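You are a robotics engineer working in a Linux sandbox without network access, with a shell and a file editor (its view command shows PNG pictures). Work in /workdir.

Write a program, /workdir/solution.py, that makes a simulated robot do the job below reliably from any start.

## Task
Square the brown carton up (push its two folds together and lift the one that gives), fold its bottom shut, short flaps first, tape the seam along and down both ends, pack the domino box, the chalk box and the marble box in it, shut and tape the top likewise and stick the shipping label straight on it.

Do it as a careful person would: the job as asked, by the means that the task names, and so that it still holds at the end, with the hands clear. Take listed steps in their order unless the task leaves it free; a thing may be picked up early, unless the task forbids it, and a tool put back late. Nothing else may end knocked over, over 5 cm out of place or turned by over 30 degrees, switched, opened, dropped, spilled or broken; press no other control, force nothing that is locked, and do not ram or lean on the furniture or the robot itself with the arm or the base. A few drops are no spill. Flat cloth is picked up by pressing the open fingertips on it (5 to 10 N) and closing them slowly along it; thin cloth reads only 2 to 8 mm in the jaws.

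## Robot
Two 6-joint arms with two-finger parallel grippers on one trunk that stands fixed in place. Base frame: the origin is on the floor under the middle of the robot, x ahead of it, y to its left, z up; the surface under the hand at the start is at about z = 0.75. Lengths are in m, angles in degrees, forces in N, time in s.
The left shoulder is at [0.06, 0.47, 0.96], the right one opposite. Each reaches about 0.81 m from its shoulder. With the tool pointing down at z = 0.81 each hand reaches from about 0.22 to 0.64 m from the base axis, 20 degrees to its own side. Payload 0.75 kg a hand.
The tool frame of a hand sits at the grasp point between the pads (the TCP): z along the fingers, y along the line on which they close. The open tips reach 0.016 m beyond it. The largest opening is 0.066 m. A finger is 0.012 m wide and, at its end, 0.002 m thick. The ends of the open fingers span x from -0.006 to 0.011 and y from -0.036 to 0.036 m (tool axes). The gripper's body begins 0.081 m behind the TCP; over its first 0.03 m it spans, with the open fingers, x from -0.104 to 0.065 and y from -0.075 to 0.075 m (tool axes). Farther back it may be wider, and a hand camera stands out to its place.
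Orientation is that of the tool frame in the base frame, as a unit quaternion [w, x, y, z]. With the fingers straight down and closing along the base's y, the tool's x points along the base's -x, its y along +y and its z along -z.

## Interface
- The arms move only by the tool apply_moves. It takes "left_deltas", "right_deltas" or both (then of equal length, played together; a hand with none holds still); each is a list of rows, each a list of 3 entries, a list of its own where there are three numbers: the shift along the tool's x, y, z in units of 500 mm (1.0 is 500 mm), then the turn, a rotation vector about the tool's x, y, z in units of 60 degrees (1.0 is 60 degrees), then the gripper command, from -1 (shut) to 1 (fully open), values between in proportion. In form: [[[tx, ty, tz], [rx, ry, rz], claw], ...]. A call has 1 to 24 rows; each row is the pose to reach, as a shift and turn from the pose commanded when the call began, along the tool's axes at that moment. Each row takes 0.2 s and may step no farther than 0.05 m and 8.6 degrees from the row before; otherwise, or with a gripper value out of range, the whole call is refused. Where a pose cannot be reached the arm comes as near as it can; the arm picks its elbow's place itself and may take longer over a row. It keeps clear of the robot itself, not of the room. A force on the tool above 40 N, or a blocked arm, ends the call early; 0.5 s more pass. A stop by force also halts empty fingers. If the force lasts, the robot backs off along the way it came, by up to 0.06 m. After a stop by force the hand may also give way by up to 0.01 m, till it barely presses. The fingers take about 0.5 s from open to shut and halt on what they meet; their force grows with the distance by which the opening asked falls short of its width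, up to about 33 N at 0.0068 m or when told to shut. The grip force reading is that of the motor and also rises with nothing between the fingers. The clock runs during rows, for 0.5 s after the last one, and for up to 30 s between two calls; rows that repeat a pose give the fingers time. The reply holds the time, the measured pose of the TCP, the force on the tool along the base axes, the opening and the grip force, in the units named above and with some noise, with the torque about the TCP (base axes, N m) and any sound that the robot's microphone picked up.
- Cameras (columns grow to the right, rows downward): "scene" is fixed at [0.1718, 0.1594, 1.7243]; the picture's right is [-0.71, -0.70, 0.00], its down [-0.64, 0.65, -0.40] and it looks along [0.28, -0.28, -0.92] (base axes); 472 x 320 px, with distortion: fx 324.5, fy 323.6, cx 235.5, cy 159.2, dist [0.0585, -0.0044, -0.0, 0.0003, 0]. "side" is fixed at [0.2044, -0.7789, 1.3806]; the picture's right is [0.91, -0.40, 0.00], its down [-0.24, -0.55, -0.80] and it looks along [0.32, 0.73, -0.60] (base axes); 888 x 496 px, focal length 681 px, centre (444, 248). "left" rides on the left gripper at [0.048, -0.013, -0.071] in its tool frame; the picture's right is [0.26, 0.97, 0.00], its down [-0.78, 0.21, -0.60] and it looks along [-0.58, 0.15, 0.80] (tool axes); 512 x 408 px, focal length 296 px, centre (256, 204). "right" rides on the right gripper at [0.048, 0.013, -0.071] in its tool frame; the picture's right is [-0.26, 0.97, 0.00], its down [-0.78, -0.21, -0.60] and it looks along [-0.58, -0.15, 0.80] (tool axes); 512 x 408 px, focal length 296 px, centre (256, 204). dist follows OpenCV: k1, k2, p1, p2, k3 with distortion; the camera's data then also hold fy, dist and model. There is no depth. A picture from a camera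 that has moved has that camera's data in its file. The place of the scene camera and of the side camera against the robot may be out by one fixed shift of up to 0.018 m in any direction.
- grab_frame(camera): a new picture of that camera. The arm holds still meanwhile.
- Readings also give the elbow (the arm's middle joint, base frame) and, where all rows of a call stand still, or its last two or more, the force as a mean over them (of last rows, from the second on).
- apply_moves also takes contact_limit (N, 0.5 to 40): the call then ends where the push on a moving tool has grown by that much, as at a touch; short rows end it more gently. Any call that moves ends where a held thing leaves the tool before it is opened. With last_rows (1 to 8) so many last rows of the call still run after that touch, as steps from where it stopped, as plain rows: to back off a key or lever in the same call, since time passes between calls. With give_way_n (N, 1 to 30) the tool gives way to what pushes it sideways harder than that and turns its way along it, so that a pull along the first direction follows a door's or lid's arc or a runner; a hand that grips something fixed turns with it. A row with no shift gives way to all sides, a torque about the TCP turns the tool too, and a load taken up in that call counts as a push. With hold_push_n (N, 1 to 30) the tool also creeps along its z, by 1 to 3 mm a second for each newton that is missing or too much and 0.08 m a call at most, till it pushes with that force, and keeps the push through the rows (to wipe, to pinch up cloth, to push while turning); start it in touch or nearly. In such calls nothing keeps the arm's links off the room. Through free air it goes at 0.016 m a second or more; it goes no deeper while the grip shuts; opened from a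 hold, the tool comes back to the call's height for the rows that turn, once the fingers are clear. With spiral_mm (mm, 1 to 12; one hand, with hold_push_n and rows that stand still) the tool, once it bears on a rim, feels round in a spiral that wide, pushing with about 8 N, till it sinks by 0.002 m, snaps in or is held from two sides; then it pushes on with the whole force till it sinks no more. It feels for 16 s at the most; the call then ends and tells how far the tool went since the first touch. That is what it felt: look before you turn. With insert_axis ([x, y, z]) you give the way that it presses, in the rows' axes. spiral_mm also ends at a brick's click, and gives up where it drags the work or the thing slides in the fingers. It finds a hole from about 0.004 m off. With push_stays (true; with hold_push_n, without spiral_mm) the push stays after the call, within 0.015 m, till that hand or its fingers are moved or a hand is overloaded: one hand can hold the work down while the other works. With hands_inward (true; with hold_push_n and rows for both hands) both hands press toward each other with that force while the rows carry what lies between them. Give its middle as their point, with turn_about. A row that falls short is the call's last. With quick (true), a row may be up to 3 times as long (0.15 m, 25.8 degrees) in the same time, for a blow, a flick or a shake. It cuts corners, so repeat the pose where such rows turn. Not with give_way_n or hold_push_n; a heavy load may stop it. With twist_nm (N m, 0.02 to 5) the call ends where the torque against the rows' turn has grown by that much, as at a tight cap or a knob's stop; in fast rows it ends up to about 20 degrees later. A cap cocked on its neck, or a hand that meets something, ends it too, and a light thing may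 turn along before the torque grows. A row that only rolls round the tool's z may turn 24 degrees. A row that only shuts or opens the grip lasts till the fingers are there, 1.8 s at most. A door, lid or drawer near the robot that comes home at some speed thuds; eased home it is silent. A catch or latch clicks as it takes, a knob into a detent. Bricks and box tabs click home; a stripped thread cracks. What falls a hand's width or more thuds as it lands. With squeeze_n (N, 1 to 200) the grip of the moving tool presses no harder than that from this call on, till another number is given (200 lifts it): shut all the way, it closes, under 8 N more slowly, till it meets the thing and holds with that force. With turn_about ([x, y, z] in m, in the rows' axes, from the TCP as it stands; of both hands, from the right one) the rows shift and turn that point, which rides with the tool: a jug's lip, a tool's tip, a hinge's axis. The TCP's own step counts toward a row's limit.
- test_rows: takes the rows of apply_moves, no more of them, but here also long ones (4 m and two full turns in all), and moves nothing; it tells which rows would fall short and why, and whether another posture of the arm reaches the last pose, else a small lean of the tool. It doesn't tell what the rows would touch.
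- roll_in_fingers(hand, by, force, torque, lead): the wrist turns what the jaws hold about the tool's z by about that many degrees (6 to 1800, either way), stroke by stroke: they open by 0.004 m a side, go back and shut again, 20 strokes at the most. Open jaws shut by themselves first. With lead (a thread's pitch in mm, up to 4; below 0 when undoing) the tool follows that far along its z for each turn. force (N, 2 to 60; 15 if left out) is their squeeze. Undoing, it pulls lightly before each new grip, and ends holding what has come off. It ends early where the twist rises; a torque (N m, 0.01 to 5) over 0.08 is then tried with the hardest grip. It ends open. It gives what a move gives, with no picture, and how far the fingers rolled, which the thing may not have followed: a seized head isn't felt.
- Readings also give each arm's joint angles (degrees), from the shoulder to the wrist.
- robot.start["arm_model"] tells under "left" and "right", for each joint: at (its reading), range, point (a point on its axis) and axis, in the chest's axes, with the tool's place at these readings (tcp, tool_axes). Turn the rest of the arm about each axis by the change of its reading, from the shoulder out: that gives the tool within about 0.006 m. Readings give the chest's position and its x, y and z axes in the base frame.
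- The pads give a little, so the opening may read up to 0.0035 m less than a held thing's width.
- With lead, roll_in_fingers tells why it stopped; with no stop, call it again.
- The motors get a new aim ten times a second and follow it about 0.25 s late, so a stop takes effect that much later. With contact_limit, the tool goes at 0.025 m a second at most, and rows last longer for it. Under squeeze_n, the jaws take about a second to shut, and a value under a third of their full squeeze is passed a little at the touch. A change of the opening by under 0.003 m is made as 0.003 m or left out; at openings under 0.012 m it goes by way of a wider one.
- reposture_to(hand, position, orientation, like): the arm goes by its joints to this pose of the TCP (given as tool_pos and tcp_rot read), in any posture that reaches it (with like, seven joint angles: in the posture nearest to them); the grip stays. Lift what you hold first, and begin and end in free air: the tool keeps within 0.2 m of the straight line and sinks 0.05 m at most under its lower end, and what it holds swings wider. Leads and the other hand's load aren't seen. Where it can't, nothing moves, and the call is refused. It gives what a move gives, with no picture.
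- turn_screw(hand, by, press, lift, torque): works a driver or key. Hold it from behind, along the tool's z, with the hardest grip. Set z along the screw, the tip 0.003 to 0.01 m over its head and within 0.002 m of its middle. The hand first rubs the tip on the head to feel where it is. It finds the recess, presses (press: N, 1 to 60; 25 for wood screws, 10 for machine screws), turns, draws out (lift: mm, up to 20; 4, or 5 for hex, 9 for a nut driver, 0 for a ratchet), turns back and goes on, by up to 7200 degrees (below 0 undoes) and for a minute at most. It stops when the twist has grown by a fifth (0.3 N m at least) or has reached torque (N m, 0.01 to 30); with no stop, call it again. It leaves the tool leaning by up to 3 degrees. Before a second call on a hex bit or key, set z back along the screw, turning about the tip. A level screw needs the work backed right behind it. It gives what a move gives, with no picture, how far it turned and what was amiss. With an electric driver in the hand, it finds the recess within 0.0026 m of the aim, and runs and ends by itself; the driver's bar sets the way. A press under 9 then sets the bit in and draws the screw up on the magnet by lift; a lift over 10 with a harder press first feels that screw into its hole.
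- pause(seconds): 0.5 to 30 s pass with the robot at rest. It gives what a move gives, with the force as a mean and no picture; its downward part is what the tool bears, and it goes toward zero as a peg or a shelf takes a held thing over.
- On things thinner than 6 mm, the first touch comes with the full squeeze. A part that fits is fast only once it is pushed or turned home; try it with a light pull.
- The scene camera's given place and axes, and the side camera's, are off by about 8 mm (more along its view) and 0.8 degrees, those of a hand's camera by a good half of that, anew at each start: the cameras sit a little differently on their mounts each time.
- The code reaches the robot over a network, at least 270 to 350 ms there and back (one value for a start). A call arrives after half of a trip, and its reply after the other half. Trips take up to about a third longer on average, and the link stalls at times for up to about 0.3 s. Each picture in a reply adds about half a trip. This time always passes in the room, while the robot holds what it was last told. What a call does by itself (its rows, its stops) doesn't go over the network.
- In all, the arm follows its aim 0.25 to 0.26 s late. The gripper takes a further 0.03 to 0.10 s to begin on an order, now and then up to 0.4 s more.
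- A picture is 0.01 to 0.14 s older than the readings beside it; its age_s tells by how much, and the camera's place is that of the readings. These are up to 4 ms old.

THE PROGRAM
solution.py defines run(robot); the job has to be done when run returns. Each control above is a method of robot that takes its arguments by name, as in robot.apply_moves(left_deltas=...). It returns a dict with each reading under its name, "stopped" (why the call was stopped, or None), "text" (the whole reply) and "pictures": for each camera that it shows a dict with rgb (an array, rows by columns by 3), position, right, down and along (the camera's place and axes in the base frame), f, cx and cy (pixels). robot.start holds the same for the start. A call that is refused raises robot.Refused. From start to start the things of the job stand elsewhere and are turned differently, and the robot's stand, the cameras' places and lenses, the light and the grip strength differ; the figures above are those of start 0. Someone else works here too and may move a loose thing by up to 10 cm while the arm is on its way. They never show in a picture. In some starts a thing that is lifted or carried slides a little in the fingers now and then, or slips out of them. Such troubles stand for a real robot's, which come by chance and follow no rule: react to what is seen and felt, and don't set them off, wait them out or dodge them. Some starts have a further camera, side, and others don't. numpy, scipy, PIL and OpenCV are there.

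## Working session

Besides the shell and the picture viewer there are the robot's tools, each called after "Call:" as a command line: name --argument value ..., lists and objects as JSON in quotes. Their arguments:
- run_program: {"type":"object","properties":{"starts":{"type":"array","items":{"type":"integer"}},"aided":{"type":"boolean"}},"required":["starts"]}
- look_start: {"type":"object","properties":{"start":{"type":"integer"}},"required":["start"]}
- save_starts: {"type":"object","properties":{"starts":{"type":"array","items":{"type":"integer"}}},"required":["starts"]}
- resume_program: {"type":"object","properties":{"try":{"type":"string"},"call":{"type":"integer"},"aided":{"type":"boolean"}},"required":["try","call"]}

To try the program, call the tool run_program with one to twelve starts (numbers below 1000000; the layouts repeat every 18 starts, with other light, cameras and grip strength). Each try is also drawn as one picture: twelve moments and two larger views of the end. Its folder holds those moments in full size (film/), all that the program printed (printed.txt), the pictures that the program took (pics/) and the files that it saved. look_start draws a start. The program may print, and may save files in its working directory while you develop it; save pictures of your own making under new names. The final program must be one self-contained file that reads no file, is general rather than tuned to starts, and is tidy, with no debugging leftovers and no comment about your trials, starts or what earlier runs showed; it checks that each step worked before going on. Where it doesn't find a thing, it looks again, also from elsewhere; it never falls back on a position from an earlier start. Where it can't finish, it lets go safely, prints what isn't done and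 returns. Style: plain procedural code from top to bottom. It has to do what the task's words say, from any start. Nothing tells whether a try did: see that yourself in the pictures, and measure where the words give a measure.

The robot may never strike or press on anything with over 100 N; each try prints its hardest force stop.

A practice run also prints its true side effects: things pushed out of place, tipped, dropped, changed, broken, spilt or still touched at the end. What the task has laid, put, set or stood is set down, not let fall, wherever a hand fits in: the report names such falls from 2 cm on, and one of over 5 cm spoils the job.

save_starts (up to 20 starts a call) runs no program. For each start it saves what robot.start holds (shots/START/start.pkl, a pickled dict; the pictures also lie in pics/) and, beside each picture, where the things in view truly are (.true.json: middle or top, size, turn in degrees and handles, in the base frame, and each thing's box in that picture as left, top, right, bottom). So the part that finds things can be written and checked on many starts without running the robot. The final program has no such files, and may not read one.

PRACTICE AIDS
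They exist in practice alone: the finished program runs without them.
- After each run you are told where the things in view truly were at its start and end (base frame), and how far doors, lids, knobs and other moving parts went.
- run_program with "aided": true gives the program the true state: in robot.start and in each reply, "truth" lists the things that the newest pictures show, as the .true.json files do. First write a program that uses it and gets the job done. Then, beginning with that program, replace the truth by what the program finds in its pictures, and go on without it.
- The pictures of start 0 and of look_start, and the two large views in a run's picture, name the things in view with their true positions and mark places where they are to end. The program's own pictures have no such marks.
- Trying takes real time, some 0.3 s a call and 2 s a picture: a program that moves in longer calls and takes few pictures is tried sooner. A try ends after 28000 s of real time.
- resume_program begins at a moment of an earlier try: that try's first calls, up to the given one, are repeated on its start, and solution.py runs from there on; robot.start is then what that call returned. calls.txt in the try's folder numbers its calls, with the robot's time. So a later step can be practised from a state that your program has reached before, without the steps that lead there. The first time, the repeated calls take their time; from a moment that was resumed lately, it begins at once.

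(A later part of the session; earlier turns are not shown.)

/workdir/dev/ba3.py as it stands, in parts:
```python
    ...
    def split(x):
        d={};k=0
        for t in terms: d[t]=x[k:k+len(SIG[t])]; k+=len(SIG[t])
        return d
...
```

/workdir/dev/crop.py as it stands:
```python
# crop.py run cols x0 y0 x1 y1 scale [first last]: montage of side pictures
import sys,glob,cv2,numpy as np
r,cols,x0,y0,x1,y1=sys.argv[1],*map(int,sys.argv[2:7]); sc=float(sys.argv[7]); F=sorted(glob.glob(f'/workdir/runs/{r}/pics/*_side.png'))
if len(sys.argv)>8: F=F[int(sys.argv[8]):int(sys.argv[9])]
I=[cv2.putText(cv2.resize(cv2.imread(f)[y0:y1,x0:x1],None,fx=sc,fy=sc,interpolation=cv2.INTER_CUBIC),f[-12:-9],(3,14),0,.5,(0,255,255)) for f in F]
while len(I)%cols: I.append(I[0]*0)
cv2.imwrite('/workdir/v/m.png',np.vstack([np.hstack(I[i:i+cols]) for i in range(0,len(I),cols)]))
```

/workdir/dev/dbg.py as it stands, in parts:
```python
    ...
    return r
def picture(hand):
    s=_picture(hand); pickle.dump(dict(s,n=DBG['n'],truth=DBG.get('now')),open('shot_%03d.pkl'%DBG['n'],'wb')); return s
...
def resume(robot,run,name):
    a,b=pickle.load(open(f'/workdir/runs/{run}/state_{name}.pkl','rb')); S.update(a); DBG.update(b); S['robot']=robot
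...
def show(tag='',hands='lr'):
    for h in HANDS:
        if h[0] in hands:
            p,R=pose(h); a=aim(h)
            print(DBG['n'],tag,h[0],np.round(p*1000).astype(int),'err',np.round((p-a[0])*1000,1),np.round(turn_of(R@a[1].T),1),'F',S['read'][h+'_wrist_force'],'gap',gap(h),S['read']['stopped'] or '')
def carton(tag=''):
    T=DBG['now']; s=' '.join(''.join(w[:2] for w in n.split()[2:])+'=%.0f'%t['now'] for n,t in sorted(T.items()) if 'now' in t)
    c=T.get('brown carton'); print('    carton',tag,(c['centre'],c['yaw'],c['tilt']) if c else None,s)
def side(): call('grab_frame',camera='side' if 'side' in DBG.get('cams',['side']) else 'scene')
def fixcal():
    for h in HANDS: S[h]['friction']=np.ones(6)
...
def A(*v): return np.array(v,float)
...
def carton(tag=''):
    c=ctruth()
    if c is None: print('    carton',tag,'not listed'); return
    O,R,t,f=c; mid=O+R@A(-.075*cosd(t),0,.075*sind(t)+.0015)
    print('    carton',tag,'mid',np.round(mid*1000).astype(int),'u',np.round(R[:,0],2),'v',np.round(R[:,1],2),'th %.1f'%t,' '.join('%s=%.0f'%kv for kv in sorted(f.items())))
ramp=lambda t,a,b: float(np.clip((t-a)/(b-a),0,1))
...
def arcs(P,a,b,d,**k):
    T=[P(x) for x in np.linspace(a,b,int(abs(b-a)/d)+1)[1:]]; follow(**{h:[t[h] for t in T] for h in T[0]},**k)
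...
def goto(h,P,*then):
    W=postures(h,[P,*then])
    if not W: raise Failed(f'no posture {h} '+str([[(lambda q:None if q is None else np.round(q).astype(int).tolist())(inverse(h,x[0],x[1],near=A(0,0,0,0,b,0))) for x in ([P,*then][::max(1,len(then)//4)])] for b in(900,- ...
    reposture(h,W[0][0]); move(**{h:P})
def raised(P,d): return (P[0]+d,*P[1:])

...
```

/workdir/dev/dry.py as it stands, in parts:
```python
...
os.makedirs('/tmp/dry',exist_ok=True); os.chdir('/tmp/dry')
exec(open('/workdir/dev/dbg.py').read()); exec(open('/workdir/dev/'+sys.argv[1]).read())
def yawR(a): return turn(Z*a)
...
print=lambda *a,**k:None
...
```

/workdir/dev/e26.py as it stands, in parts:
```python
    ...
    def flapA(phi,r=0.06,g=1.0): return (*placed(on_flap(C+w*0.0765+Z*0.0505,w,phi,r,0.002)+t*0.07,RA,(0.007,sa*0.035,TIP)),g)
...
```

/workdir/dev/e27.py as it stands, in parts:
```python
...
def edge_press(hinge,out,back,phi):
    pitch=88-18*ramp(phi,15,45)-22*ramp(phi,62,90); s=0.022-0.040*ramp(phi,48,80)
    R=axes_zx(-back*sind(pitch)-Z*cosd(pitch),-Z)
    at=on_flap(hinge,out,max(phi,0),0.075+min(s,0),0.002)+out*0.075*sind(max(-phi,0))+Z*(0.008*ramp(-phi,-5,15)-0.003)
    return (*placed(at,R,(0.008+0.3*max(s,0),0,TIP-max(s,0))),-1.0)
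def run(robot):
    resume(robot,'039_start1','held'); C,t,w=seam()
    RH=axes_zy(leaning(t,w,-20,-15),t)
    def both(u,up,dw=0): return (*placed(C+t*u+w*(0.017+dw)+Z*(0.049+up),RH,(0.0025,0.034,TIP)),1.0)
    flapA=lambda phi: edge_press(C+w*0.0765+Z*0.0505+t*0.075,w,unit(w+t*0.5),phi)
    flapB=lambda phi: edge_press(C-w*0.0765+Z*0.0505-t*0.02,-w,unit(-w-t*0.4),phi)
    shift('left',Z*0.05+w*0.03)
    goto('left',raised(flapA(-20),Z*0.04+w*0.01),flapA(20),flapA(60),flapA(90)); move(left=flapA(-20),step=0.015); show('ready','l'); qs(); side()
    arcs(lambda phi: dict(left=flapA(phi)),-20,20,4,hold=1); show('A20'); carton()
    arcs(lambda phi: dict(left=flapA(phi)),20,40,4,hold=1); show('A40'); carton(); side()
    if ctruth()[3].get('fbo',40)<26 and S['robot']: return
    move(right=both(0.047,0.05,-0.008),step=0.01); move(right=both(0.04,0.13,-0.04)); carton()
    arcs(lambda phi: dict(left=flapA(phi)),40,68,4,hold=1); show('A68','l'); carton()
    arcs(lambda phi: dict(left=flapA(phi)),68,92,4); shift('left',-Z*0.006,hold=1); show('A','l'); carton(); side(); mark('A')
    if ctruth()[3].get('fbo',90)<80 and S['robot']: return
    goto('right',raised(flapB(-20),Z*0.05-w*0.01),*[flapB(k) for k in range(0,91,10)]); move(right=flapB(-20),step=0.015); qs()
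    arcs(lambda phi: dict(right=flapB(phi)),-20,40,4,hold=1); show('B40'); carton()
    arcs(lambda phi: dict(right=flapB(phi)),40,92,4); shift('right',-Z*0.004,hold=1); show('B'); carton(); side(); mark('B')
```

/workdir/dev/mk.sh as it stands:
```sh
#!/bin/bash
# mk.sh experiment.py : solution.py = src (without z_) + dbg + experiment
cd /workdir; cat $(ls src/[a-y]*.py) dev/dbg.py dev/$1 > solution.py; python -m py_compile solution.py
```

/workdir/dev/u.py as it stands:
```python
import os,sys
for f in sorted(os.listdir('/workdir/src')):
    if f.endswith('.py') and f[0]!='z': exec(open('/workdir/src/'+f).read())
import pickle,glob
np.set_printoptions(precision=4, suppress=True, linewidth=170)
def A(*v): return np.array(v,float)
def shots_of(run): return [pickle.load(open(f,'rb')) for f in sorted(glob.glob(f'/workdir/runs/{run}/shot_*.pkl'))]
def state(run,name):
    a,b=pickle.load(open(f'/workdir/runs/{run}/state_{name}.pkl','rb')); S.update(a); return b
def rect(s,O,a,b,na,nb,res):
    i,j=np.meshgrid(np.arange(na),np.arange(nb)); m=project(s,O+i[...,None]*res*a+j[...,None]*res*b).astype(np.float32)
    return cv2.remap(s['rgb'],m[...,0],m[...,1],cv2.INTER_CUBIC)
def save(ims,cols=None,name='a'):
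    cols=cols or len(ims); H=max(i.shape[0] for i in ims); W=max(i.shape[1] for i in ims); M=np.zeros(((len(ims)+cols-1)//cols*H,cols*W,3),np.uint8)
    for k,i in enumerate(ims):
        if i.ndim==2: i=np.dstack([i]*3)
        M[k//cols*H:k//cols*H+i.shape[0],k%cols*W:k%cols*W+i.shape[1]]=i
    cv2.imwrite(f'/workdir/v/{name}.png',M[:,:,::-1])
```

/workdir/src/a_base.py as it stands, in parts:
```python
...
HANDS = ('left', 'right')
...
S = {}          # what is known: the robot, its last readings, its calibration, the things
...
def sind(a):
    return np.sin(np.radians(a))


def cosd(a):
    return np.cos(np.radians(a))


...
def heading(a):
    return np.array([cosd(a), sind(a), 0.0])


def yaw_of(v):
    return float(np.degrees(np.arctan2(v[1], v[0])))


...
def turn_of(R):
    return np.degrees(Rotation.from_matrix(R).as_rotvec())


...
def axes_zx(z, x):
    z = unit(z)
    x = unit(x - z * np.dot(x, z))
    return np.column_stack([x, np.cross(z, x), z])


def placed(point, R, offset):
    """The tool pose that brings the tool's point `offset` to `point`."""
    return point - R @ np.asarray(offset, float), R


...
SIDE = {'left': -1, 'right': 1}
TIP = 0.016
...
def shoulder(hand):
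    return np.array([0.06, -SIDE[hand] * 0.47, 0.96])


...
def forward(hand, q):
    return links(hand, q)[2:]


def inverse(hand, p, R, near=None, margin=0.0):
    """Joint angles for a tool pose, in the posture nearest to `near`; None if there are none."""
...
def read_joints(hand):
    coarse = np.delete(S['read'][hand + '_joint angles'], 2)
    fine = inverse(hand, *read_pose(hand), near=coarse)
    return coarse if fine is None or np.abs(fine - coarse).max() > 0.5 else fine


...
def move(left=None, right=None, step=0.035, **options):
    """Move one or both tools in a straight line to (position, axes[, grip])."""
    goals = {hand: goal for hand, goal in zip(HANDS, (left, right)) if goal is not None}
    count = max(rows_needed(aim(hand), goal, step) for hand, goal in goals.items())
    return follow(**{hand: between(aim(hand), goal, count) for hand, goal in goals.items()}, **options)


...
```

Call:
resume_program --try "039_start1" --call 94 --aided true

```text
start 1: the program ran to its end; ended at 181 s after 8 calls; force stops 0; side effects: parcel right bottom is still touched; parcel left bottom is still touched; parcel front bottom is still touched; picture: runs/040_start1/film.png
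truly, at the start (base frame, m): domino box middle [0.273, 0.247, 0.773], turned -98.0 degrees; brown carton inside top [0.317, -0.008, 0.828], turned -90.0 degrees; chalk box middle [0.361, 0.214, 0.77], turned -91.0 degrees; marble box middle [0.375, 0.323, 0.778], turned -87.0 degrees; shipping label middle [0.487, 0.228, 0.831], turned -95.0 degrees; brown carton left wall middle [0.362, 0.027, 0.758], turned to 2.0 degrees (shut 90.0, open 0.0); brown carton front bottom flap middle [0.273, -0.009, 0.752], turned to 0.0 degrees (shut 90.0, open 0.0); brown carton left bottom flap middle [0.277, 0.027, 0.758], turned to 0.0 degrees (shut 90.0, open 0.0); brown carton back wall middle [0.363, -0.158, 0.761], turned to 178.0 degrees (shut 90.0, open 0.0); brown carton front top flap middle [0.451, -0.008, 0.752], turned to 0.0 degrees (shut 90.0, open 0.0); brown carton left top flap middle [0.447, 0.028, 0.758], turned to 0.0 degrees (shut 90.0, open 0.0); brown carton back bottom flap middle [0.274, -0.158, 0.761], turned to 0.0 degrees (shut 90.0, open 0.0); brown carton back top flap middle [0.452, -0.157, 0.761], turned to 0.0 degrees (shut 90.0, open 0.0); black packing board middle [0.391, 0.272, 0.753], turned -95.0 degrees; brown carton right wall middle [0.363, -0.193, 0.754], turned to 2.0 degrees (shut 90.0, open 0.0); brown carton right bottom flap middle [0.278, -0.194, 0.754], turned to -0.0 degrees (shut 90.0, open 0.0)
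truly, at the end (base frame, m): brown carton middle [0.441, -0.073, 0.876], turned 148.0 degrees; domino box middle [0.273, 0.247, 0.773], turned -98.0 degrees; brown carton inside top [0.4, -0.138, 0.921], turned 148.0 degrees; chalk box middle [0.361, 0.214, 0.77], turned -91.0 degrees; marble box middle [0.375, 0.323, 0.778], turned -87.0 degrees; shipping label middle [0.487, 0.228, 0.831], turned -95.0 degrees; brown carton front bottom flap middle [0.437, -0.08, 0.964], turned to 12.1 degrees (shut 90.0, open 0.0); brown carton right bottom flap middle [0.334, -0.098, 0.918], turned to 97.4 degrees (shut 90.0, open 0.0); brown carton left bottom flap middle [0.46, -0.175, 0.921], turned to 93.8 degrees (shut 90.0, open 0.0); brown carton right wall middle [0.303, -0.077, 0.876], turned to 87.5 degrees (shut 90.0, open 0.0); brown carton back bottom flap middle [0.353, -0.2, 0.965], turned to -0.6 degrees (shut 90.0, open 0.0); brown carton back wall middle [0.353, -0.2, 0.876], turned to 92.5 degrees (shut 90.0, open 0.0); brown carton left wall middle [0.491, -0.197, 0.876], turned to 87.5 degrees (shut 90.0, open 0.0); brown carton front top flap middle [0.441, -0.073, 0.788], turned to -0.0 degrees (shut 90.0, open 0.0); brown carton right top flap middle [0.303, -0.076, 0.792], turned to -0.0 degrees (shut 90.0, open 0.0); brown carton back top flap middle [0.354, -0.198, 0.788], turned to 2.3 degrees (shut 90.0, open 0.0)
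truly, parts that move: brown carton left wall turns from 90 (shut) to 0 (open) degrees: 2 at the start, 2 to 89.5 on the way, 87.5 at the end; brown carton front bottom flap turns from 90 (shut) to 0 (open) degrees: 0 at the start, 0 to 12.1 on the way, 12.1 at the end; brown carton left bottom flap turns from 90 (shut) to 0 (open) degrees: 0 at the start, 0 to 98 on the way, 93.8 at the end; brown carton back wall turns from 90 (shut) to 0 (open) degrees: 178 at the start, 90.5 to 178 on the way, 92.5 at the end; brown carton front top flap turns from 90 (shut) to 0 (open) degrees: 0 at the start, 0 to 3 on the way, -0 at the end; brown carton left top flap turns from 90 (shut) to 0 (open) degrees: 0 at the start, 0 to 0 on the way, 0 at the end; brown carton back bottom flap turns from 90 (shut) to 0 (open) degrees: 0 at the start, -0.6 to 0 on the way, -0.6 at the end; brown carton back top flap turns from 90 (shut) to 0 (open) degrees: 0 at the start, 0 to 2.3 on the way, 2.3 at the end
98 ready l [ 391  -13 1021] err [ 0.2 -1.1  0.1] [ 0.3 -0.3 -0.1] F [1.8, -1.1, 2.9] gap 0.0 
    q  [[39, 30, 93, 107, 62, -126], [37, 25, 85, 26, 65, -34]]
100 A20 l [ 367  -53 1014] err [3.4 2.4 5.1] [-0.5 -0.2  0.4] F [0.5, 2.8, -1.0] gap 0.0 
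100 A20 r [ 400 -111  920] err [0.5 1.7 6.8] [ 0.4 -0.4  0.1] F [1.1, 0.9, 1.2] gap 0.0658 
    carton  mid [ 398 -134  876] u [ 0.84 -0.54 -0.  ] v [-0.  0. -1.] th 88.2 babo=-1 bat=1 fbo=9 ft=1 lbo=94 rbo=98 rt=-0
101 A40 l [ 355  -75 1008] err [ 4.6  2.2 13.6] [-1.1 -1.   0.6] F [0.6, 4.1, 2.9] gap 0.0 
101 A40 r [ 400 -111  921] err [0.4 1.9 7.1] [ 0.5 -0.4  0.1] F [1.5, 1.7, 1.6] gap 0.0659 
    carton  mid [ 397 -136  876] u [ 0.84 -0.54 -0.  ] v [-0.  0. -1.] th 87.5 babo=-1 bat=2 fbo=12 ft=-0 lbo=94 rbo=98 rt=-0
```

```bash
cd /workdir && python dev/crop.py 040_start1 2 280 20 560 300 2.6 1 3; ls runs/040_start1/pics; cp v/m.png v/m1.png
```

```text
125_side.json
125_side.png
131_side.json
131_side.png
134_side.json
134_side.png
```

View /workdir/runs/040_start1/film/11_181s.png

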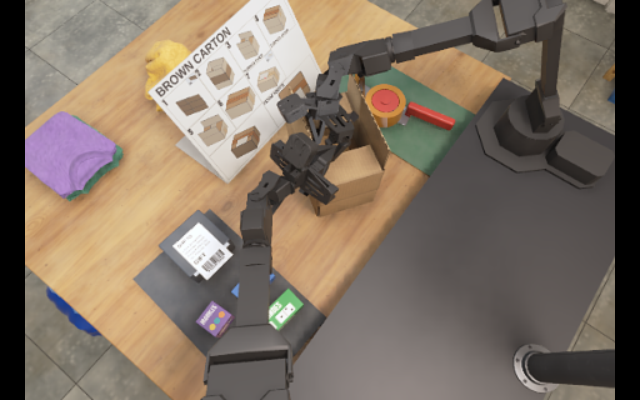

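View /workdir/v/m.png

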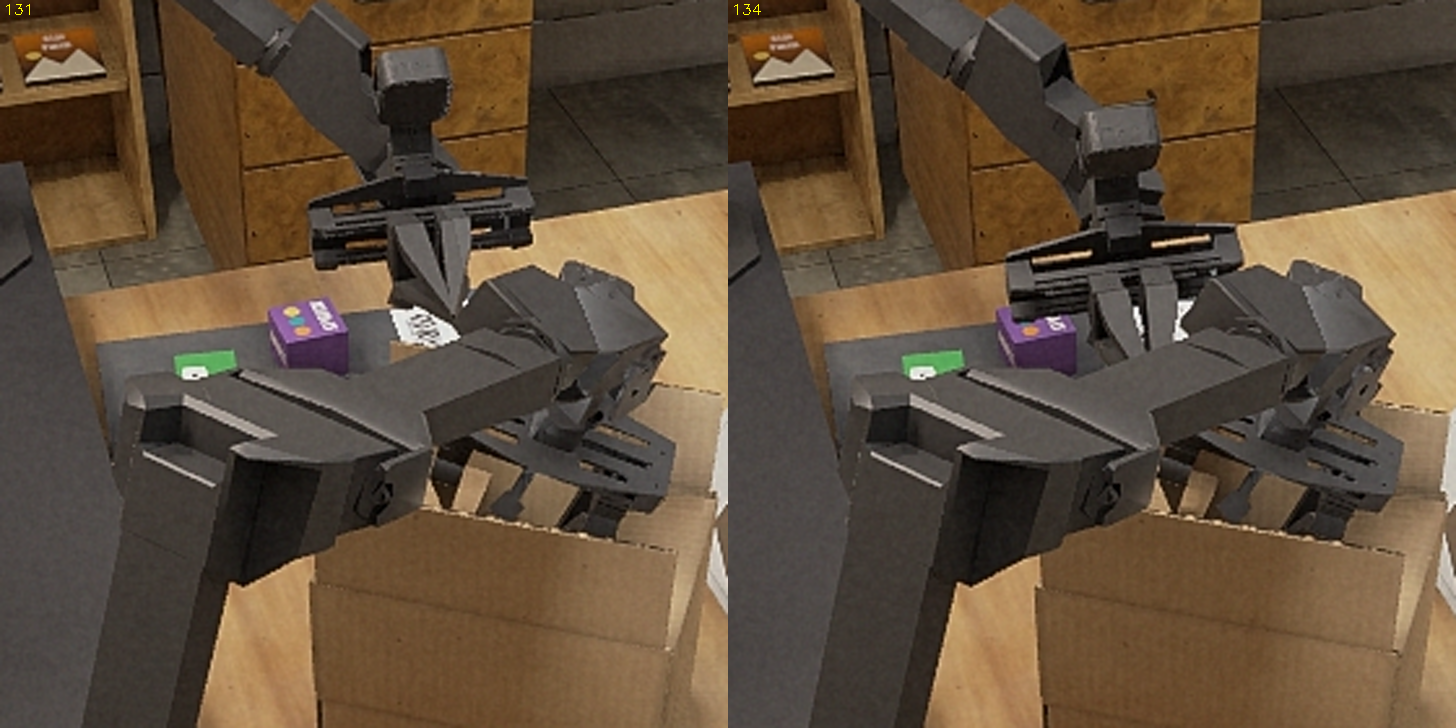

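```bash
cd /workdir && python - <<'E'
s=open('dev/dbg.py').read()
s=s.replace("""def picture(hand):""","""_play=play
def play(tracks,**o):
    ok=_play(tracks,**o)
    if ok:
        with open('log.pkl','ab') as f: pickle.dump({h:dict(q=read_joints(h),c=inverse(h,*S[h]['command'],near=read_joints(h)),F=S['read'][h+'_wrist_force'],T=S['read'][h+'_torque'],off=S[h]['offset']) for h in HANDS},f)
    return ok
def picture(hand):""",1)
open('dev/dbg.py','w').write(s)
s=open('dev/e27.py').read()
s=s.replace("pitch=88-18*ramp(phi,15,45)-22*ramp(phi,62,90)","pitch=90-14*ramp(phi,32,48)-26*ramp(phi,62,90)")
s=s.replace("Z*(0.008*ramp(-phi,-5,15)-0.003)","Z*(0.005*ramp(-phi,-5,15)-0.011*ramp(phi,-5,22)+0.004*ramp(phi,50,80))")
s=s.replace("arcs(lambda phi: dict(left=flapA(phi)),20,40,4,hold=1); show('A40'); carton(); side()","arcs(lambda phi: dict(left=flapA(phi)),20,32,4,hold=1); show('A32','l'); carton()\n    arcs(lambda phi: dict(left=flapA(phi)),32,42,4,hold=1); show('A42'); carton(); side()")
open('dev/e27.py','w').write(s)
E
dev/mk.sh e27.py && python dev/dry.py e27.py
```

```text
line 15 arms=19 [[45, 34, 92, 115, 59, -132]]
line 16 arms=14 [[47, 35, 91, 117, 58, -134]]
line 17 arms=14 [[48, 33, 89, 107, 50, -125]]
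line 19 arms=12 [[37, 21, 80, 24, 73, -29]]
line 19 arms=24 [[35, 14, 76, 24, 85, -26]]
ok
```

Call:
resume_program --try "039_start1" --call 94 --aided true

```text
start 1: the program ran to its end; ended at 208 s after 22 calls; force stops 0; side effects: parcel back bottom is still touched; parcel front bottom is still touched; picture: runs/041_start1/film.png
truly, at the start (base frame, m): domino box middle [0.273, 0.247, 0.773], turned -98.0 degrees; brown carton inside top [0.317, -0.008, 0.828], turned -90.0 degrees; chalk box middle [0.361, 0.214, 0.77], turned -91.0 degrees; marble box middle [0.375, 0.323, 0.778], turned -87.0 degrees; shipping label middle [0.487, 0.228, 0.831], turned -95.0 degrees; brown carton left wall middle [0.362, 0.027, 0.758], turned to 2.0 degrees (shut 90.0, open 0.0); brown carton front bottom flap middle [0.273, -0.009, 0.752], turned to 0.0 degrees (shut 90.0, open 0.0); brown carton left bottom flap middle [0.277, 0.027, 0.758], turned to 0.0 degrees (shut 90.0, open 0.0); brown carton back wall middle [0.363, -0.158, 0.761], turned to 178.0 degrees (shut 90.0, open 0.0); brown carton front top flap middle [0.451, -0.008, 0.752], turned to 0.0 degrees (shut 90.0, open 0.0); brown carton left top flap middle [0.447, 0.028, 0.758], turned to 0.0 degrees (shut 90.0, open 0.0); brown carton back bottom flap middle [0.274, -0.158, 0.761], turned to 0.0 degrees (shut 90.0, open 0.0); brown carton back top flap middle [0.452, -0.157, 0.761], turned to 0.0 degrees (shut 90.0, open 0.0); black packing board middle [0.391, 0.272, 0.753], turned -95.0 degrees; brown carton right wall middle [0.363, -0.193, 0.754], turned to 2.0 degrees (shut 90.0, open 0.0); brown carton right bottom flap middle [0.278, -0.194, 0.754], turned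 to -0.0 degrees (shut 90.0, open 0.0)
truly, at the end (base frame, m): brown carton middle [0.453, -0.077, 0.876], turned 135.0 degrees; domino box middle [0.273, 0.247, 0.773], turned -98.0 degrees; brown carton inside top [0.398, -0.131, 0.92], turned 135.0 degrees; chalk box middle [0.361, 0.214, 0.77], turned -91.0 degrees; marble box middle [0.375, 0.323, 0.778], turned -87.0 degrees; shipping label middle [0.487, 0.228, 0.831], turned -95.0 degrees; brown carton right bottom flap middle [0.348, -0.08, 0.922], turned to 90.0 degrees (shut 90.0, open 0.0); brown carton back bottom flap middle [0.371, -0.163, 0.939], turned to 69.1 degrees (shut 90.0, open 0.0); brown carton front bottom flap middle [0.426, -0.104, 0.926], turned to 90.3 degrees (shut 90.0, open 0.0); brown carton left bottom flap middle [0.45, -0.185, 0.922], turned to 90.0 degrees (shut 90.0, open 0.0); brown carton right wall middle [0.321, -0.053, 0.876], turned to 90.9 degrees (shut 90.0, open 0.0); brown carton back wall middle [0.346, -0.187, 0.875], turned to 89.1 degrees (shut 90.0, open 0.0); brown carton left wall middle [0.478, -0.212, 0.876], turned to 90.9 degrees (shut 90.0, open 0.0); brown carton right top flap middle [0.322, -0.052, 0.791], turned to 0.1 degrees (shut 90.0, open 0.0); brown carton back top flap middle [0.353, -0.18, 0.787], turned to 13.1 degrees (shut 90.0, open 0.0); brown carton front top flap middle [0.455, -0.075, 0.788], turned to -2.0 degrees (shut 90.0, open 0.0)
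truly, parts that move: brown carton left wall turns from 90 (shut) to 0 (open) degrees: 2 at the start, 2 to 90.9 on the way, 90.9 at the end; brown carton front bottom flap turns from 90 (shut) to 0 (open) degrees: 0 at the start, 0 to 90.3 on the way, 90.3 at the end; brown carton left bottom flap turns from 90 (shut) to 0 (open) degrees: 0 at the start, 0 to 96 on the way, 90 at the end; brown carton back wall turns from 90 (shut) to 0 (open) degrees: 178 at the start, 89.1 to 178 on the way, 89.1 at the end; brown carton front top flap turns from 90 (shut) to 0 (open) degrees: 0 at the start, -2.3 to 13.4 on the way, -2 at the end; brown carton left top flap turns from 90 (shut) to 0 (open) degrees: 0 at the start, 0 to 0 on the way, 0 at the end; brown carton back bottom flap turns from 90 (shut) to 0 (open) degrees: 0 at the start, -0.6 to 69.1 on the way, 69.1 at the end; brown carton back top flap turns from 90 (shut) to 0 (open) degrees: 0 at the start, -3.9 to 13.3 on the way, 13.1 at the end
98 ready l [ 391  -12 1021] err [-0.2 -1.6  0. ] [ 0.1 -0.1 -0.2] F [1.8, -1.2, 2.9] gap 0.0 
    q  [[39, 31, 93, 109, 64, -128], [37, 25, 85, 26, 65, -34]]
100 A20 l [ 368  -52 1012] err [ 5.   2.4 10.1] [-1.  -0.1  0.3] F [-4.1, 8.5, 7.4] gap 0.0 
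100 A20 r [ 400 -111  920] err [0.6 1.7 6.7] [ 0.4 -0.4  0.1] F [0.6, 0.7, 1.2] gap 0.0658 
    carton  mid [ 397 -136  876] u [ 0.84 -0.54 -0.  ] v [-0.  0. -1.] th 87.7 babo=-1 bat=2 fbo=14 ft=0 lbo=94 rbo=98 rt=-0
101 A32 l [ 359  -65 1007] err [ 3.6  0.6 12. ] [-1.1 -0.2  0.3] F [-3.4, 7.8, 8.3] gap 0.0 
    carton  mid [ 397 -136  876] u [ 0.84 -0.54 -0.  ] v [-0.  0. -1.] th 87.7 babo=-1 bat=2 fbo=26 ft=0 lbo=94 rbo=98 rt=-0
102 A42 l [ 354  -74 1002] err [ 4.9  3.  15.3] [-1.1 -0.6  0.9] F [1.1, 3.7, 0.0] gap 0.0 
102 A42 r [ 400 -111  921] err [0.4 1.9 7.1] [ 0.5 -0.4  0.1] F [0.7, 0.7, 3.2] gap 0.0658 
    carton  mid [ 397 -136  876] u [ 0.84 -0.54 -0.  ] v [-0.  0. -1.] th 87.7 babo=-1 bat=2 fbo=33 ft=0 lbo=94 rbo=97 rt=-0
    carton  mid [ 396 -141  876] u [ 0.86 -0.51 -0.  ] v [-0.  0. -1.] th 88.1 babo=-1 bat=3 fbo=27 ft=-1 lbo=87 rbo=80 rt=-0
106 A68 l [ 344  -74 1003] err [ 1.8 -2.7 43.3] [-4.2 -2.2  0.3] F [0.6, -0.3, 10.4] gap 0.0 
    carton  mid [ 393 -136  880] u [ 0.86 -0.51  0.04] v [ 0.03 -0.02 -1.  ] th 87.9 babo=-1 bat=1 fbo=30 ft=1 lbo=88 rbo=81 rt=-0
108 A l [346 -71 939] err [-1.1 -1.6  9.2] [-0.7 -0.6 -0.1] F [0.9, -1.9, 8.2] gap 0.0 
    carton  mid [ 417 -105  876] u [ 0.79 -0.62 -0.  ] v [-0.  0. -1.] th 88.2 babo=-1 bat=0 fbo=85 ft=2 lbo=90 rbo=91 rt=0
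MARK A call 109
    q  [[52, 33, 80, 55, 41, -79], [10, 3, 138, -73, -77, 37]]
113 B40 l [345 -70 937] err [-1.2 -0.9  6.6] [-0.6 -0.6 -0.1] F [-0.4, -1.4, 8.6] gap 0.0 
113 B40 r [ 405 -163 1004] err [ 4.8 -1.5 15.5] [ 1.3 -1.6 -0.6] F [-1.2, -2.7, 4.0] gap 0.0 
    carton  mid [ 421 -101  876] u [ 0.79 -0.62 -0.  ] v [-0.  0. -1.] th 88.3 babo=25 bat=-4 fbo=85 ft=6 lbo=90 rbo=95 rt=0
115 B l [339 -74 939] err [-7.7 -5.   9. ] [-1.  -0.1 -0.5] F [-3.9, 1.9, 10.0] gap 0.0 
115 B r [ 410 -161  965] err [ 7.   6.1 33.3] [ 2.9 -3.2 -0.5] F [-0.5, -0.2, 27.1] gap 0.0 
    carton  mid [ 400 -132  875] u [ 0.7  -0.71 -0.  ] v [ 0.01  0.01 -1.  ] th 90.9 babo=69 bat=13 fbo=90 ft=-2 lbo=90 rbo=90 rt=0
MARK B call 116
```

```bash
cd /workdir && cat > /tmp/k1.py <<'E'
exec(open('/workdir/dev/u.py').read())
def jac(h,q):
    p,R=forward(h,q); J=np.zeros((6,6))
    for i in range(6):
        d=np.zeros(6); d[i]=1e-3; a,B=forward(h,q+d); J[:3,i]=(a-p)/np.radians(1e-3); J[3:,i]=turn_of(B@R.T)/1e-3
    return J
L=[]
for r in sys.argv[1:]:
  with open(f'/workdir/runs/{r}/log.pkl','rb') as f:
    while True:
        try: L.append(pickle.load(f))
        except EOFError: break
for h in HANDS:
    D=[];T=[]
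    for l in L:
        e=l[h]
        if e['c'] is None: continue
        D.append(e['c']-e['q']); T.append(-jac(h,e['q']).T@np.r_[e['F'],e['T']])
    D=np.array(D);T=np.array(T)
    for i in range(6):
        k,b=np.polyfit(D[:,i],T[:,i],1); print(h,i+1,'K %.2f Nm/deg b %.2f res %.2f range'%(k,b,np.std(T[:,i]-k*D[:,i]-b)),np.round([D[:,i].min(),D[:,i].max()],2))
E
python /tmp/k1.py 041_start1; python dev/crop.py 041_start1 3 280 20 600 380 1.6 2 5
```

```text
left 1 K 1.52 Nm/deg b -0.07 res 0.56 range [-0.79  0.73]
left 2 K 2.41 Nm/deg b 3.44 res 1.05 range [-2.54  0.89]
left 3 K 3.14 Nm/deg b 3.00 res 1.32 range [-0.98  0.26]
left 4 K 0.34 Nm/deg b -0.51 res 0.46 range [-1.79  0.58]
left 5 K 1.32 Nm/deg b -0.40 res 0.54 range [-0.52  0.67]
left 6 K 0.05 Nm/deg b 0.00 res 0.05 range [-0.85  0.94]
right 1 K 0.24 Nm/deg b 0.22 res 0.41 range [-0.16  0.57]
right 2 K 2.48 Nm/deg b 4.28 res 1.30 range [-2.4   2.85]
right 3 K 4.09 Nm/deg b 1.30 res 1.59 range [-0.9   1.29]
right 4 K 1.04 Nm/deg b -0.19 res 0.48 range [-2.1  0.4]
right 5 K 0.58 Nm/deg b 0.51 res 0.55 range [-0.64  0.66]
right 6 K -0.04 Nm/deg b 0.00 res 0.02 range [-0.4   0.22]
```

View /workdir/v/m.png

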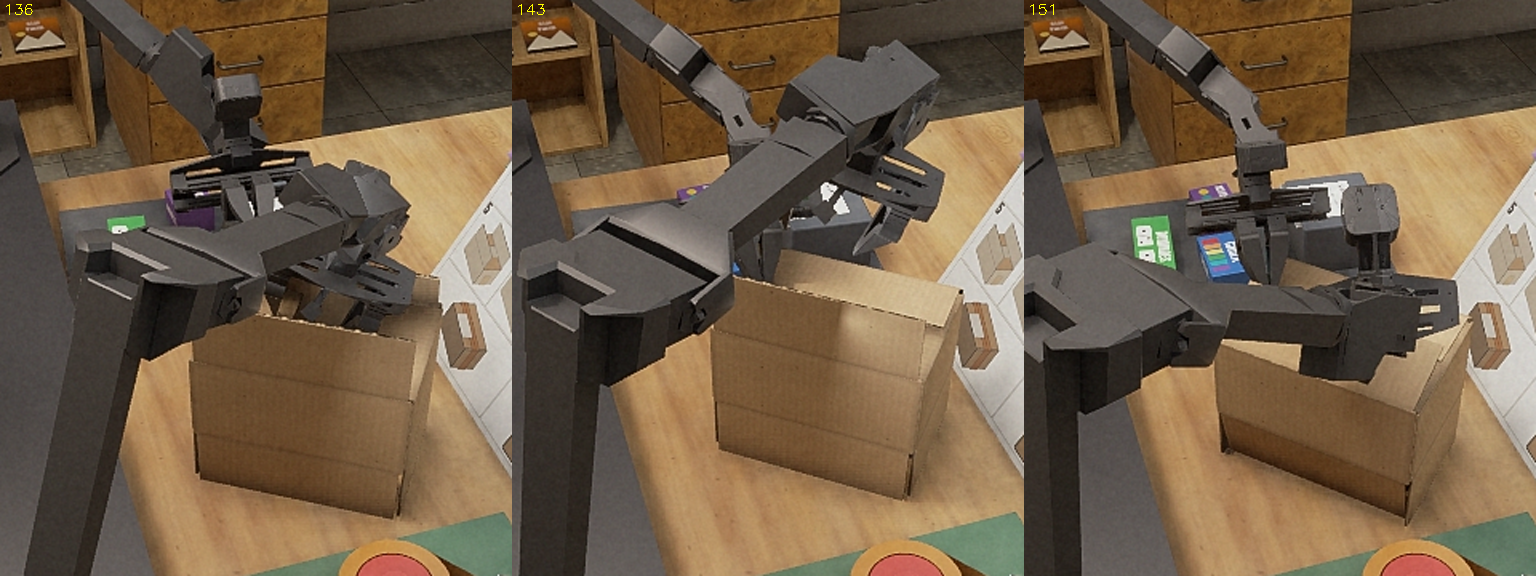

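```bash
cd /workdir
cat > dev/e28.py <<'E'
def run(robot):
    resume(robot,'009_start1','cal'); fixcal()
    for lean,yaw in ((0,0),(40,0),(40,70),(35,-60)):
        G={}
        for h,p in (('left',A(.36,.06,.76)),('right',A(.36,-.22,.76))):
            az=yaw_of(p-shoulder(h))+SIDE[h]*yaw; z=heading(az)*sind(lean)-Z*cosd(lean); R=axes_zx(z,-heading(az)); G[h]=(*placed(p,R,(0.004,0,TIP)),-1.0)
        try:
            for h in HANDS: goto(h,raised(G[h],Z*0.08),G[h])
        except Failed as e: print(e); continue
        move(**G,step=0.02)
        for d in (0.008,0.014,0.02,0.026,0.032):
            if not move(**{h:raised(G[h],-Z*d) for h in HANDS},step=0.004,hold=3): break
            show('%d %d %.0f'%(lean,yaw,d*1000))
            if max(S['read'][h+'_wrist_force'][2] for h in HANDS)>27: break
        move(**{h:raised(G[h],Z*0.12) for h in HANDS})
E
dev/mk.sh e28.py && python dev/dry.py e28.py
```

```text
line 10 l:table=10 r:table=10 [[54, 45, 76, 0, 59, 0], [40, 28, 110, 0, 42, 0]]
line 12 l:table=2 r:table=2 [[54, 46, 76, 0, 58, 0], [40, 29, 110, 0, 41, 0]]
line 12 l:table=-4 r:table=-4 [[54, 47, 76, 0, 58, 0], [40, 30, 110, 0, 40, 0]]
line 12 l:table=-10 r:table=-10 [[54, 47, 76, 0, 57, 0], [40, 31, 110, 0, 39, 0]]
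line 12 l:table=-16 r:table=-16 [[54, 48, 76, 0, 56, 0], [40, 31, 110, 0, 38, 0]]
line 12 l:table=-22 r:table=-22 [[54, 49, 76, 0, 56, 0], [40, 32, 110, 0, 38, 0]]
line 15 l:table=8 r:table=8 [[54, 35, 69, 0, 75, 0], [40, 14, 104, 0, 62, 0]]
line 10 l:table=7 l:feeder=24 l:chalk=8 r:table=7 r:gun=5 [[38, 45, 87, 50, 57, -117], [19, 32, 116, 58, 49, -136]]
line 12 l:table=-1 l:feeder=24 l:chalk=8 r:table=-1 r:gun=5 [[38, 46, 86, 51, 56, -118], [19, 33, 116, 59, 49, -138]]
line 12 l:table=-7 l:feeder=24 l:chalk=8 r:table=-7 r:gun=5 [[38, 47, 86, 51, 56, -119], [19, 34, 116, 59, 48, -139]]
line 12 l:table=-13 l:feeder=24 l:chalk=8 r:table=-13 r:gun=5 [[38, 48, 86, 51, 55, -119], [19, 35, 116, 60, 48, -139]]
line 12 l:table=-19 l:feeder=24 l:chalk=8 r:table=-19 r:gun=5 [[38, 49, 86, 52, 55, -120], [19, 36, 116, 60, 48, -140]]
line 12 l:table=-25 l:feeder=21 l:chalk=8 r:table=-25 r:gun=5 [[38, 50, 86, 52, 55, -120], [19, 37, 115, 61, 47, -141]]
line 15 l:table=6 l:feeder=24 l:chalk=8 r:table=6 r:gun=5 [[38, 32, 84, 44, 67, -105], [19, 14, 114, 47, 62, -117]]
line 10 l:table=8 r:table=8 [[67, 41, 92, -49, 47, 108], [57, 28, 121, -61, 40, 129]]
line 12 l:table=-0 r:table=-0 [[67, 42, 92, -50, 46, 109], [57, 29, 121, -62, 39, 131]]
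line 12 l:table=-6 r:table=-6 [[67, 43, 92, -50, 46, 110], [57, 30, 121, -63, 39, 132]]
line 12 l:table=-12 r:table=-12 [[67, 44, 92, -51, 45, 110], [57, 31, 121, -64, 38, 133]]
line 12 l:table=-18 r:table=-18 [[67, 45, 92, -51, 45, 111], [57, 32, 121, -65, 38, 135]]
line 12 l:table=-24 r:table=-24 [[67, 46, 92, -52, 44, 112], [57, 34, 121, -66, 38, 136]]
line 15 l:table=6 r:table=6 [[67, 28, 89, -40, 58, 94], [57, 10, 118, -45, 53, 106]]
ok
```

Call:
resume_program --try "009_start1" --call 38

```text
start 1: the program ran to its end; ended at 101 s after 26 calls; force stops 1, the hardest at 40 N; side effects: none; picture: runs/042_start1/film.png
truly, at the start (base frame, m): domino box middle [0.273, 0.247, 0.773], turned -98.0 degrees; brown carton inside top [0.317, -0.008, 0.828], turned -90.0 degrees; chalk box middle [0.361, 0.214, 0.77], turned -91.0 degrees; marble box middle [0.375, 0.323, 0.778], turned -87.0 degrees; shipping label middle [0.487, 0.228, 0.831], turned -95.0 degrees; brown carton left wall middle [0.362, 0.027, 0.758], turned to 2.0 degrees (shut 90.0, open 0.0); brown carton front bottom flap middle [0.273, -0.009, 0.752], turned to 0.0 degrees (shut 90.0, open 0.0); brown carton left bottom flap middle [0.277, 0.027, 0.758], turned to 0.0 degrees (shut 90.0, open 0.0); brown carton back wall middle [0.363, -0.158, 0.761], turned to 178.0 degrees (shut 90.0, open 0.0); brown carton front top flap middle [0.451, -0.008, 0.752], turned to 0.0 degrees (shut 90.0, open 0.0); brown carton left top flap middle [0.447, 0.028, 0.758], turned to 0.0 degrees (shut 90.0, open 0.0); brown carton back bottom flap middle [0.274, -0.158, 0.761], turned to 0.0 degrees (shut 90.0, open 0.0); brown carton back top flap middle [0.452, -0.157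, 0.761], turned to 0.0 degrees (shut 90.0, open 0.0); black packing board middle [0.391, 0.272, 0.753], turned -95.0 degrees; brown carton right wall middle [0.363, -0.193, 0.754], turned to 2.0 degrees (shut 90.0, open 0.0); brown carton right bottom flap middle [0.278, -0.194, 0.754], turned to -0.0 degrees (shut 90.0, open 0.0)
truly, at the end (base frame, m): domino box middle [0.273, 0.247, 0.773], turned -98.0 degrees; brown carton inside top [0.324, -0.015, 0.828], turned -90.0 degrees; chalk box middle [0.361, 0.214, 0.77], turned -91.0 degrees; marble box middle [0.375, 0.323, 0.778], turned -87.0 degrees; shipping label middle [0.487, 0.228, 0.831], turned -95.0 degrees; brown carton right wall middle [0.37, -0.2, 0.754], turned to 2.0 degrees (shut 90.0, open 0.0); brown carton back wall middle [0.37, -0.164, 0.761], turned to 178.0 degrees (shut 90.0, open 0.0); brown carton left wall middle [0.368, 0.021, 0.758], turned to 2.0 degrees (shut 90.0, open 0.0); brown carton right bottom flap middle [0.285, -0.2, 0.754], turned to 0.0 degrees (shut 90.0, open 0.0); brown carton back bottom flap middle [0.281, -0.165, 0.761], turned to -0.0 degrees (shut 90.0, open 0.0); brown carton left bottom flap middle [0.283, 0.02, 0.758], turned to 0.0 degrees (shut 90.0, open 0.0); brown carton right top flap middle [0.455, -0.199, 0.754], turned to -0.0 degrees (shut 90.0, open 0.0); brown carton back top flap middle [0.458, -0.164, 0.761], turned to 0.0 degrees (shut 90.0, open 0.0); brown carton left top flap middle [0.453, 0.021, 0.758], turned to 0.0 degrees (shut 90.0, open 0.0); brown carton front bottom flap middle [0.28, -0.015, 0.752], turned to 0.0 degrees (shut 90.0, open 0.0); brown carton front top flap middle [0.457, -0.014, 0.752], turned to 0.0 degrees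 (shut 90.0, open 0.0)
truly, parts that move: brown carton left wall turns from 90 (shut) to 0 (open) degrees: 2 at the start, 2 to 2 on the way, 2 at the end; brown carton front bottom flap turns from 90 (shut) to 0 (open) degrees: 0 at the start, 0 to 0 on the way, 0 at the end; brown carton left bottom flap turns from 90 (shut) to 0 (open) degrees: 0 at the start, 0 to 0 on the way, 0 at the end; brown carton back wall turns from 90 (shut) to 0 (open) degrees: 178 at the start, 178 to 178 on the way, 178 at the end; brown carton front top flap turns from 90 (shut) to 0 (open) degrees: 0 at the start, 0 to 0 on the way, 0 at the end; brown carton left top flap turns from 90 (shut) to 0 (open) degrees: 0 at the start, 0 to 0 on the way, 0 at the end; brown carton back bottom flap turns from 90 (shut) to 0 (open) degrees: 0 at the start, 0 to 0 on the way, -0 at the end; brown carton back top flap turns from 90 (shut) to 0 (open) degrees: 0 at the start, 0 to 0 on the way, 0 at the end
44 0 0 8 l [363  56 773] err [ 0.1 -0.5  4.7] [0.1 0.  0.1] F [-1.9, 3.0, 13.9] gap 0.0 
44 0 0 8 r [ 363 -216  775] err [0.1 1.2 6.9] [ 0.3 -0.   0.3] F [-5.2, -4.2, 22.8] gap 0.0 
45 0 0 14 l [363  56 772] err [ 0.8 -0.6 10.3] [-0.  -0.   0.1] F [-6.1, 8.3, 20.1] gap 0.0 
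45 0 0 14 r [ 364 -216  775] err [ 0.8  1.2 12.9] [-0.  -0.3  0.2] F [-11.0, -8.5, 33.5] gap 0.0 
no posture left [[[54, 20, 115, 0, 5, 0], [54, 32, 115, 0, -8, 0]], [[54, 20, 115, 0, 5, 0], [54, 32, 115, 0, -8, 0]]]
52 40 70 8 l [367  64 774] err [ 2.7 -2.   7.1] [-0.7 -0.3  0.1] F [-4.1, 5.3, 10.8] gap 0.0 
52 40 70 8 r [ 363 -220  779] err [ 1.   6.6 11.7] [ 0.6 -0.1 -0.5] F [-13.1, 0.8, 23.4] gap 0.0 
53 40 70 14 l [368  62 774] err [ 4.  -3.8 12.9] [-1.3 -0.6  0.2] F [-5.4, 9.1, 18.9] gap 0.0 
53 40 70 14 r [ 368 -218  779] err [ 5.7  9.1 18.2] [ 1.1 -0.4 -1.1] F [-12.2, 3.3, 29.2] gap 0.0 
60 35 -60 8 l [356  57 774] err [ 1.8 -2.3  6.9] [-0.4 -0.6  0.2] F [-5.8, 9.5, 13.9] gap 0.0 
60 35 -60 8 r [ 357 -216  777] err [2.5 1.8 9.6] [ 0.5 -0.7  0.2] F [-10.1, -9.5, 24.4] gap 0.0 
   >> 61 ['stopped in row 4 (right hand): the force on the tool passed its limit at 40 N (the readings are from after the stop); the commanded pose is now the me']
```

```bash
cd /workdir && cat > /tmp/k2.py <<'E'
exec(open('/tmp/k1.py').read().split('for h in HANDS')[0])
for h in HANDS:
    for l in L:
        e=l[h]
        if e['c'] is None: continue
        if e['F'][2]>7 or 1: print(h[0],np.round(e['c']-e['q'],2),np.round(-jac(h,e['q']).T@np.r_[e['F'],e['T']],2))
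E
python /tmp/k2.py 042_start1
```

```text
l [-0.06 -0.3  -0.68  0.09 -0.27  0.05] [-0.59 -1.04 -2.86 -0.26 -1.92 -0.03]
l [-0.06 -0.39 -0.5   0.14 -0.27 -0.08] [ 0.02 -0.48 -1.97  0.03 -1.43  0.  ]
l [-0.07 -0.36  0.2   0.02 -0.41 -0.23] [ 0.21  1.64  1.08  0.06  0.08 -0.01]
l [-0.1   0.29  0.19  0.09 -1.   -0.35] [ 0.2   6.12  1.98  0.01 -1.04 -0.06]
l [-0.06  0.93  0.17  0.08 -1.47 -0.27] [ 0.13  7.93  1.07 -0.02 -2.5  -0.07]
l [ 0.04 -2.86 -0.51  0.1   0.34 -0.17] [ 0.31 -1.58 -0.95  0.11  0.08  0.02]
l [-0.2   0.01 -0.39  0.27  0.24  0.21] [ 0.28  1.25  1.   -0.29 -0.   -0.01]
l [-0.13 -0.22 -0.33  0.24  0.    0.27] [ 0.2   0.83  0.45 -0.1  -0.15 -0.  ]
l [-0.01  0.12 -0.98  0.46 -0.29 -0.25] [-0.66  0.83 -1.5   0.24 -1.62 -0.  ]
l [ 0.07  0.56 -0.51  0.09 -0.54 -0.3 ] [-0.18  3.89  0.04 -0.25 -1.88 -0.01]
l [ 0.17  1.18 -0.4  -0.29 -0.63 -0.09] [ 0.48  7.22  0.74 -0.5  -2.76 -0.04]
l [ 0.1  -2.56 -1.04  0.02  0.44  0.47] [-0.26 -1.83 -1.26  0.4   0.1   0.01]
l [ 0.08 -0.01 -0.11 -0.38 -0.13 -0.01] [-0.36  1.3   0.93  0.24 -0.02  0.02]
l [ 0.07 -0.11 -0.24 -0.45 -0.1   0.19] [ 0.76  0.99  0.37  0.33 -0.41 -0.  ]
l [ 0.03  0.07 -0.58 -0.56 -0.4   0.27] [ 0.67  1.4  -0.48  0.01 -1.1  -0.03]
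l [-0.02  0.52 -0.48  0.02 -0.69  0.07] [ 0.68  4.54 -0.89  0.08 -2.56  0.04]
l [-0.18 -2.33 -1.06  0.26  0.5  -0.53] [-0.09 -1.55 -0.65 -0.24  0.37  0.01]
r [-0.04 -1.69 -0.08 -0.02  0.08  0.16] [ 0.83 -0.63  1.19 -0.27  1.03 -0.04]
r [ 0.12 -0.01 -0.8   0.11  0.09 -0.04] [ 0.02  0.09 -1.38 -0.06 -1.03 -0.06]
r [ 0.01  0.12 -0.08  0.08 -0.12 -0.09] [ 0.13  0.66  0.38  0.08 -0.01  0.03]
r [ 0.02  0.94 -0.11 -0.19 -1.01  0.43] [-0.14  7.33  1.41 -0.01 -1.78  0.04]
r [-0.13  1.74  0.03  0.12 -1.92  0.09] [-0.35 10.1   0.41 -0.08 -3.38  0.06]
r [ 0.11 -2.3  -0.85  0.2   0.47 -0.26] [ 0.13 -1.75 -1.23  0.16  0.06 -0.  ]
r [ 0.05 -2.13 -0.58  0.3   0.25 -0.38] [-0.03 -1.31 -0.45  0.05  0.38 -0.  ]
r [-0.23  0.12 -0.06  0.21  0.1   0.09] [-0.31  1.07  0.9  -0.37 -0.27  0.03]
r [-0.64  0.44 -0.38 -0.4  -0.68 -0.36] [-3.31  3.79  0.35 -0.45 -1.79 -0.13]
r [-0.87  1.58 -0.49  0.08 -0.75 -1.9 ] [-2.88  6.67 -0.87 -0.11 -2.56 -0.47]
r [-0.84  2.24 -0.12 -0.04 -1.11 -2.69] [-3.6   9.14  0.77 -0.45 -2.83 -0.43]
r [-0.04 -2.46 -0.44  0.09  0.13  0.08] [-0.2  -1.49 -1.18  0.39  0.24 -0.01]
r [-0.06 -2.29 -0.05  0.44 -0.21 -0.15] [ 0.11 -1.23 -0.49  0.23  0.49 -0.  ]
r [ 0.02  0.06 -0.02 -0.23 -0.16  0.02] [-0.15  1.16  1.29  0.28  0.06 -0.02]
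r [ 0.04  0.3  -0.3  -0.33 -0.2   0.52] [ 0.    2.37 -0.08  0.03 -1.09  0.  ]
r [ 0.07  1.43 -0.56 -0.27 -0.61  0.86] [ 0.33  6.29 -1.58 -0.16 -3.09  0.08]
r [ 0.03 -2.39 -0.52  0.08  0.33 -0.21] [-0.06 -1.35 -0.83 -0.24  0.3   0.02]
```

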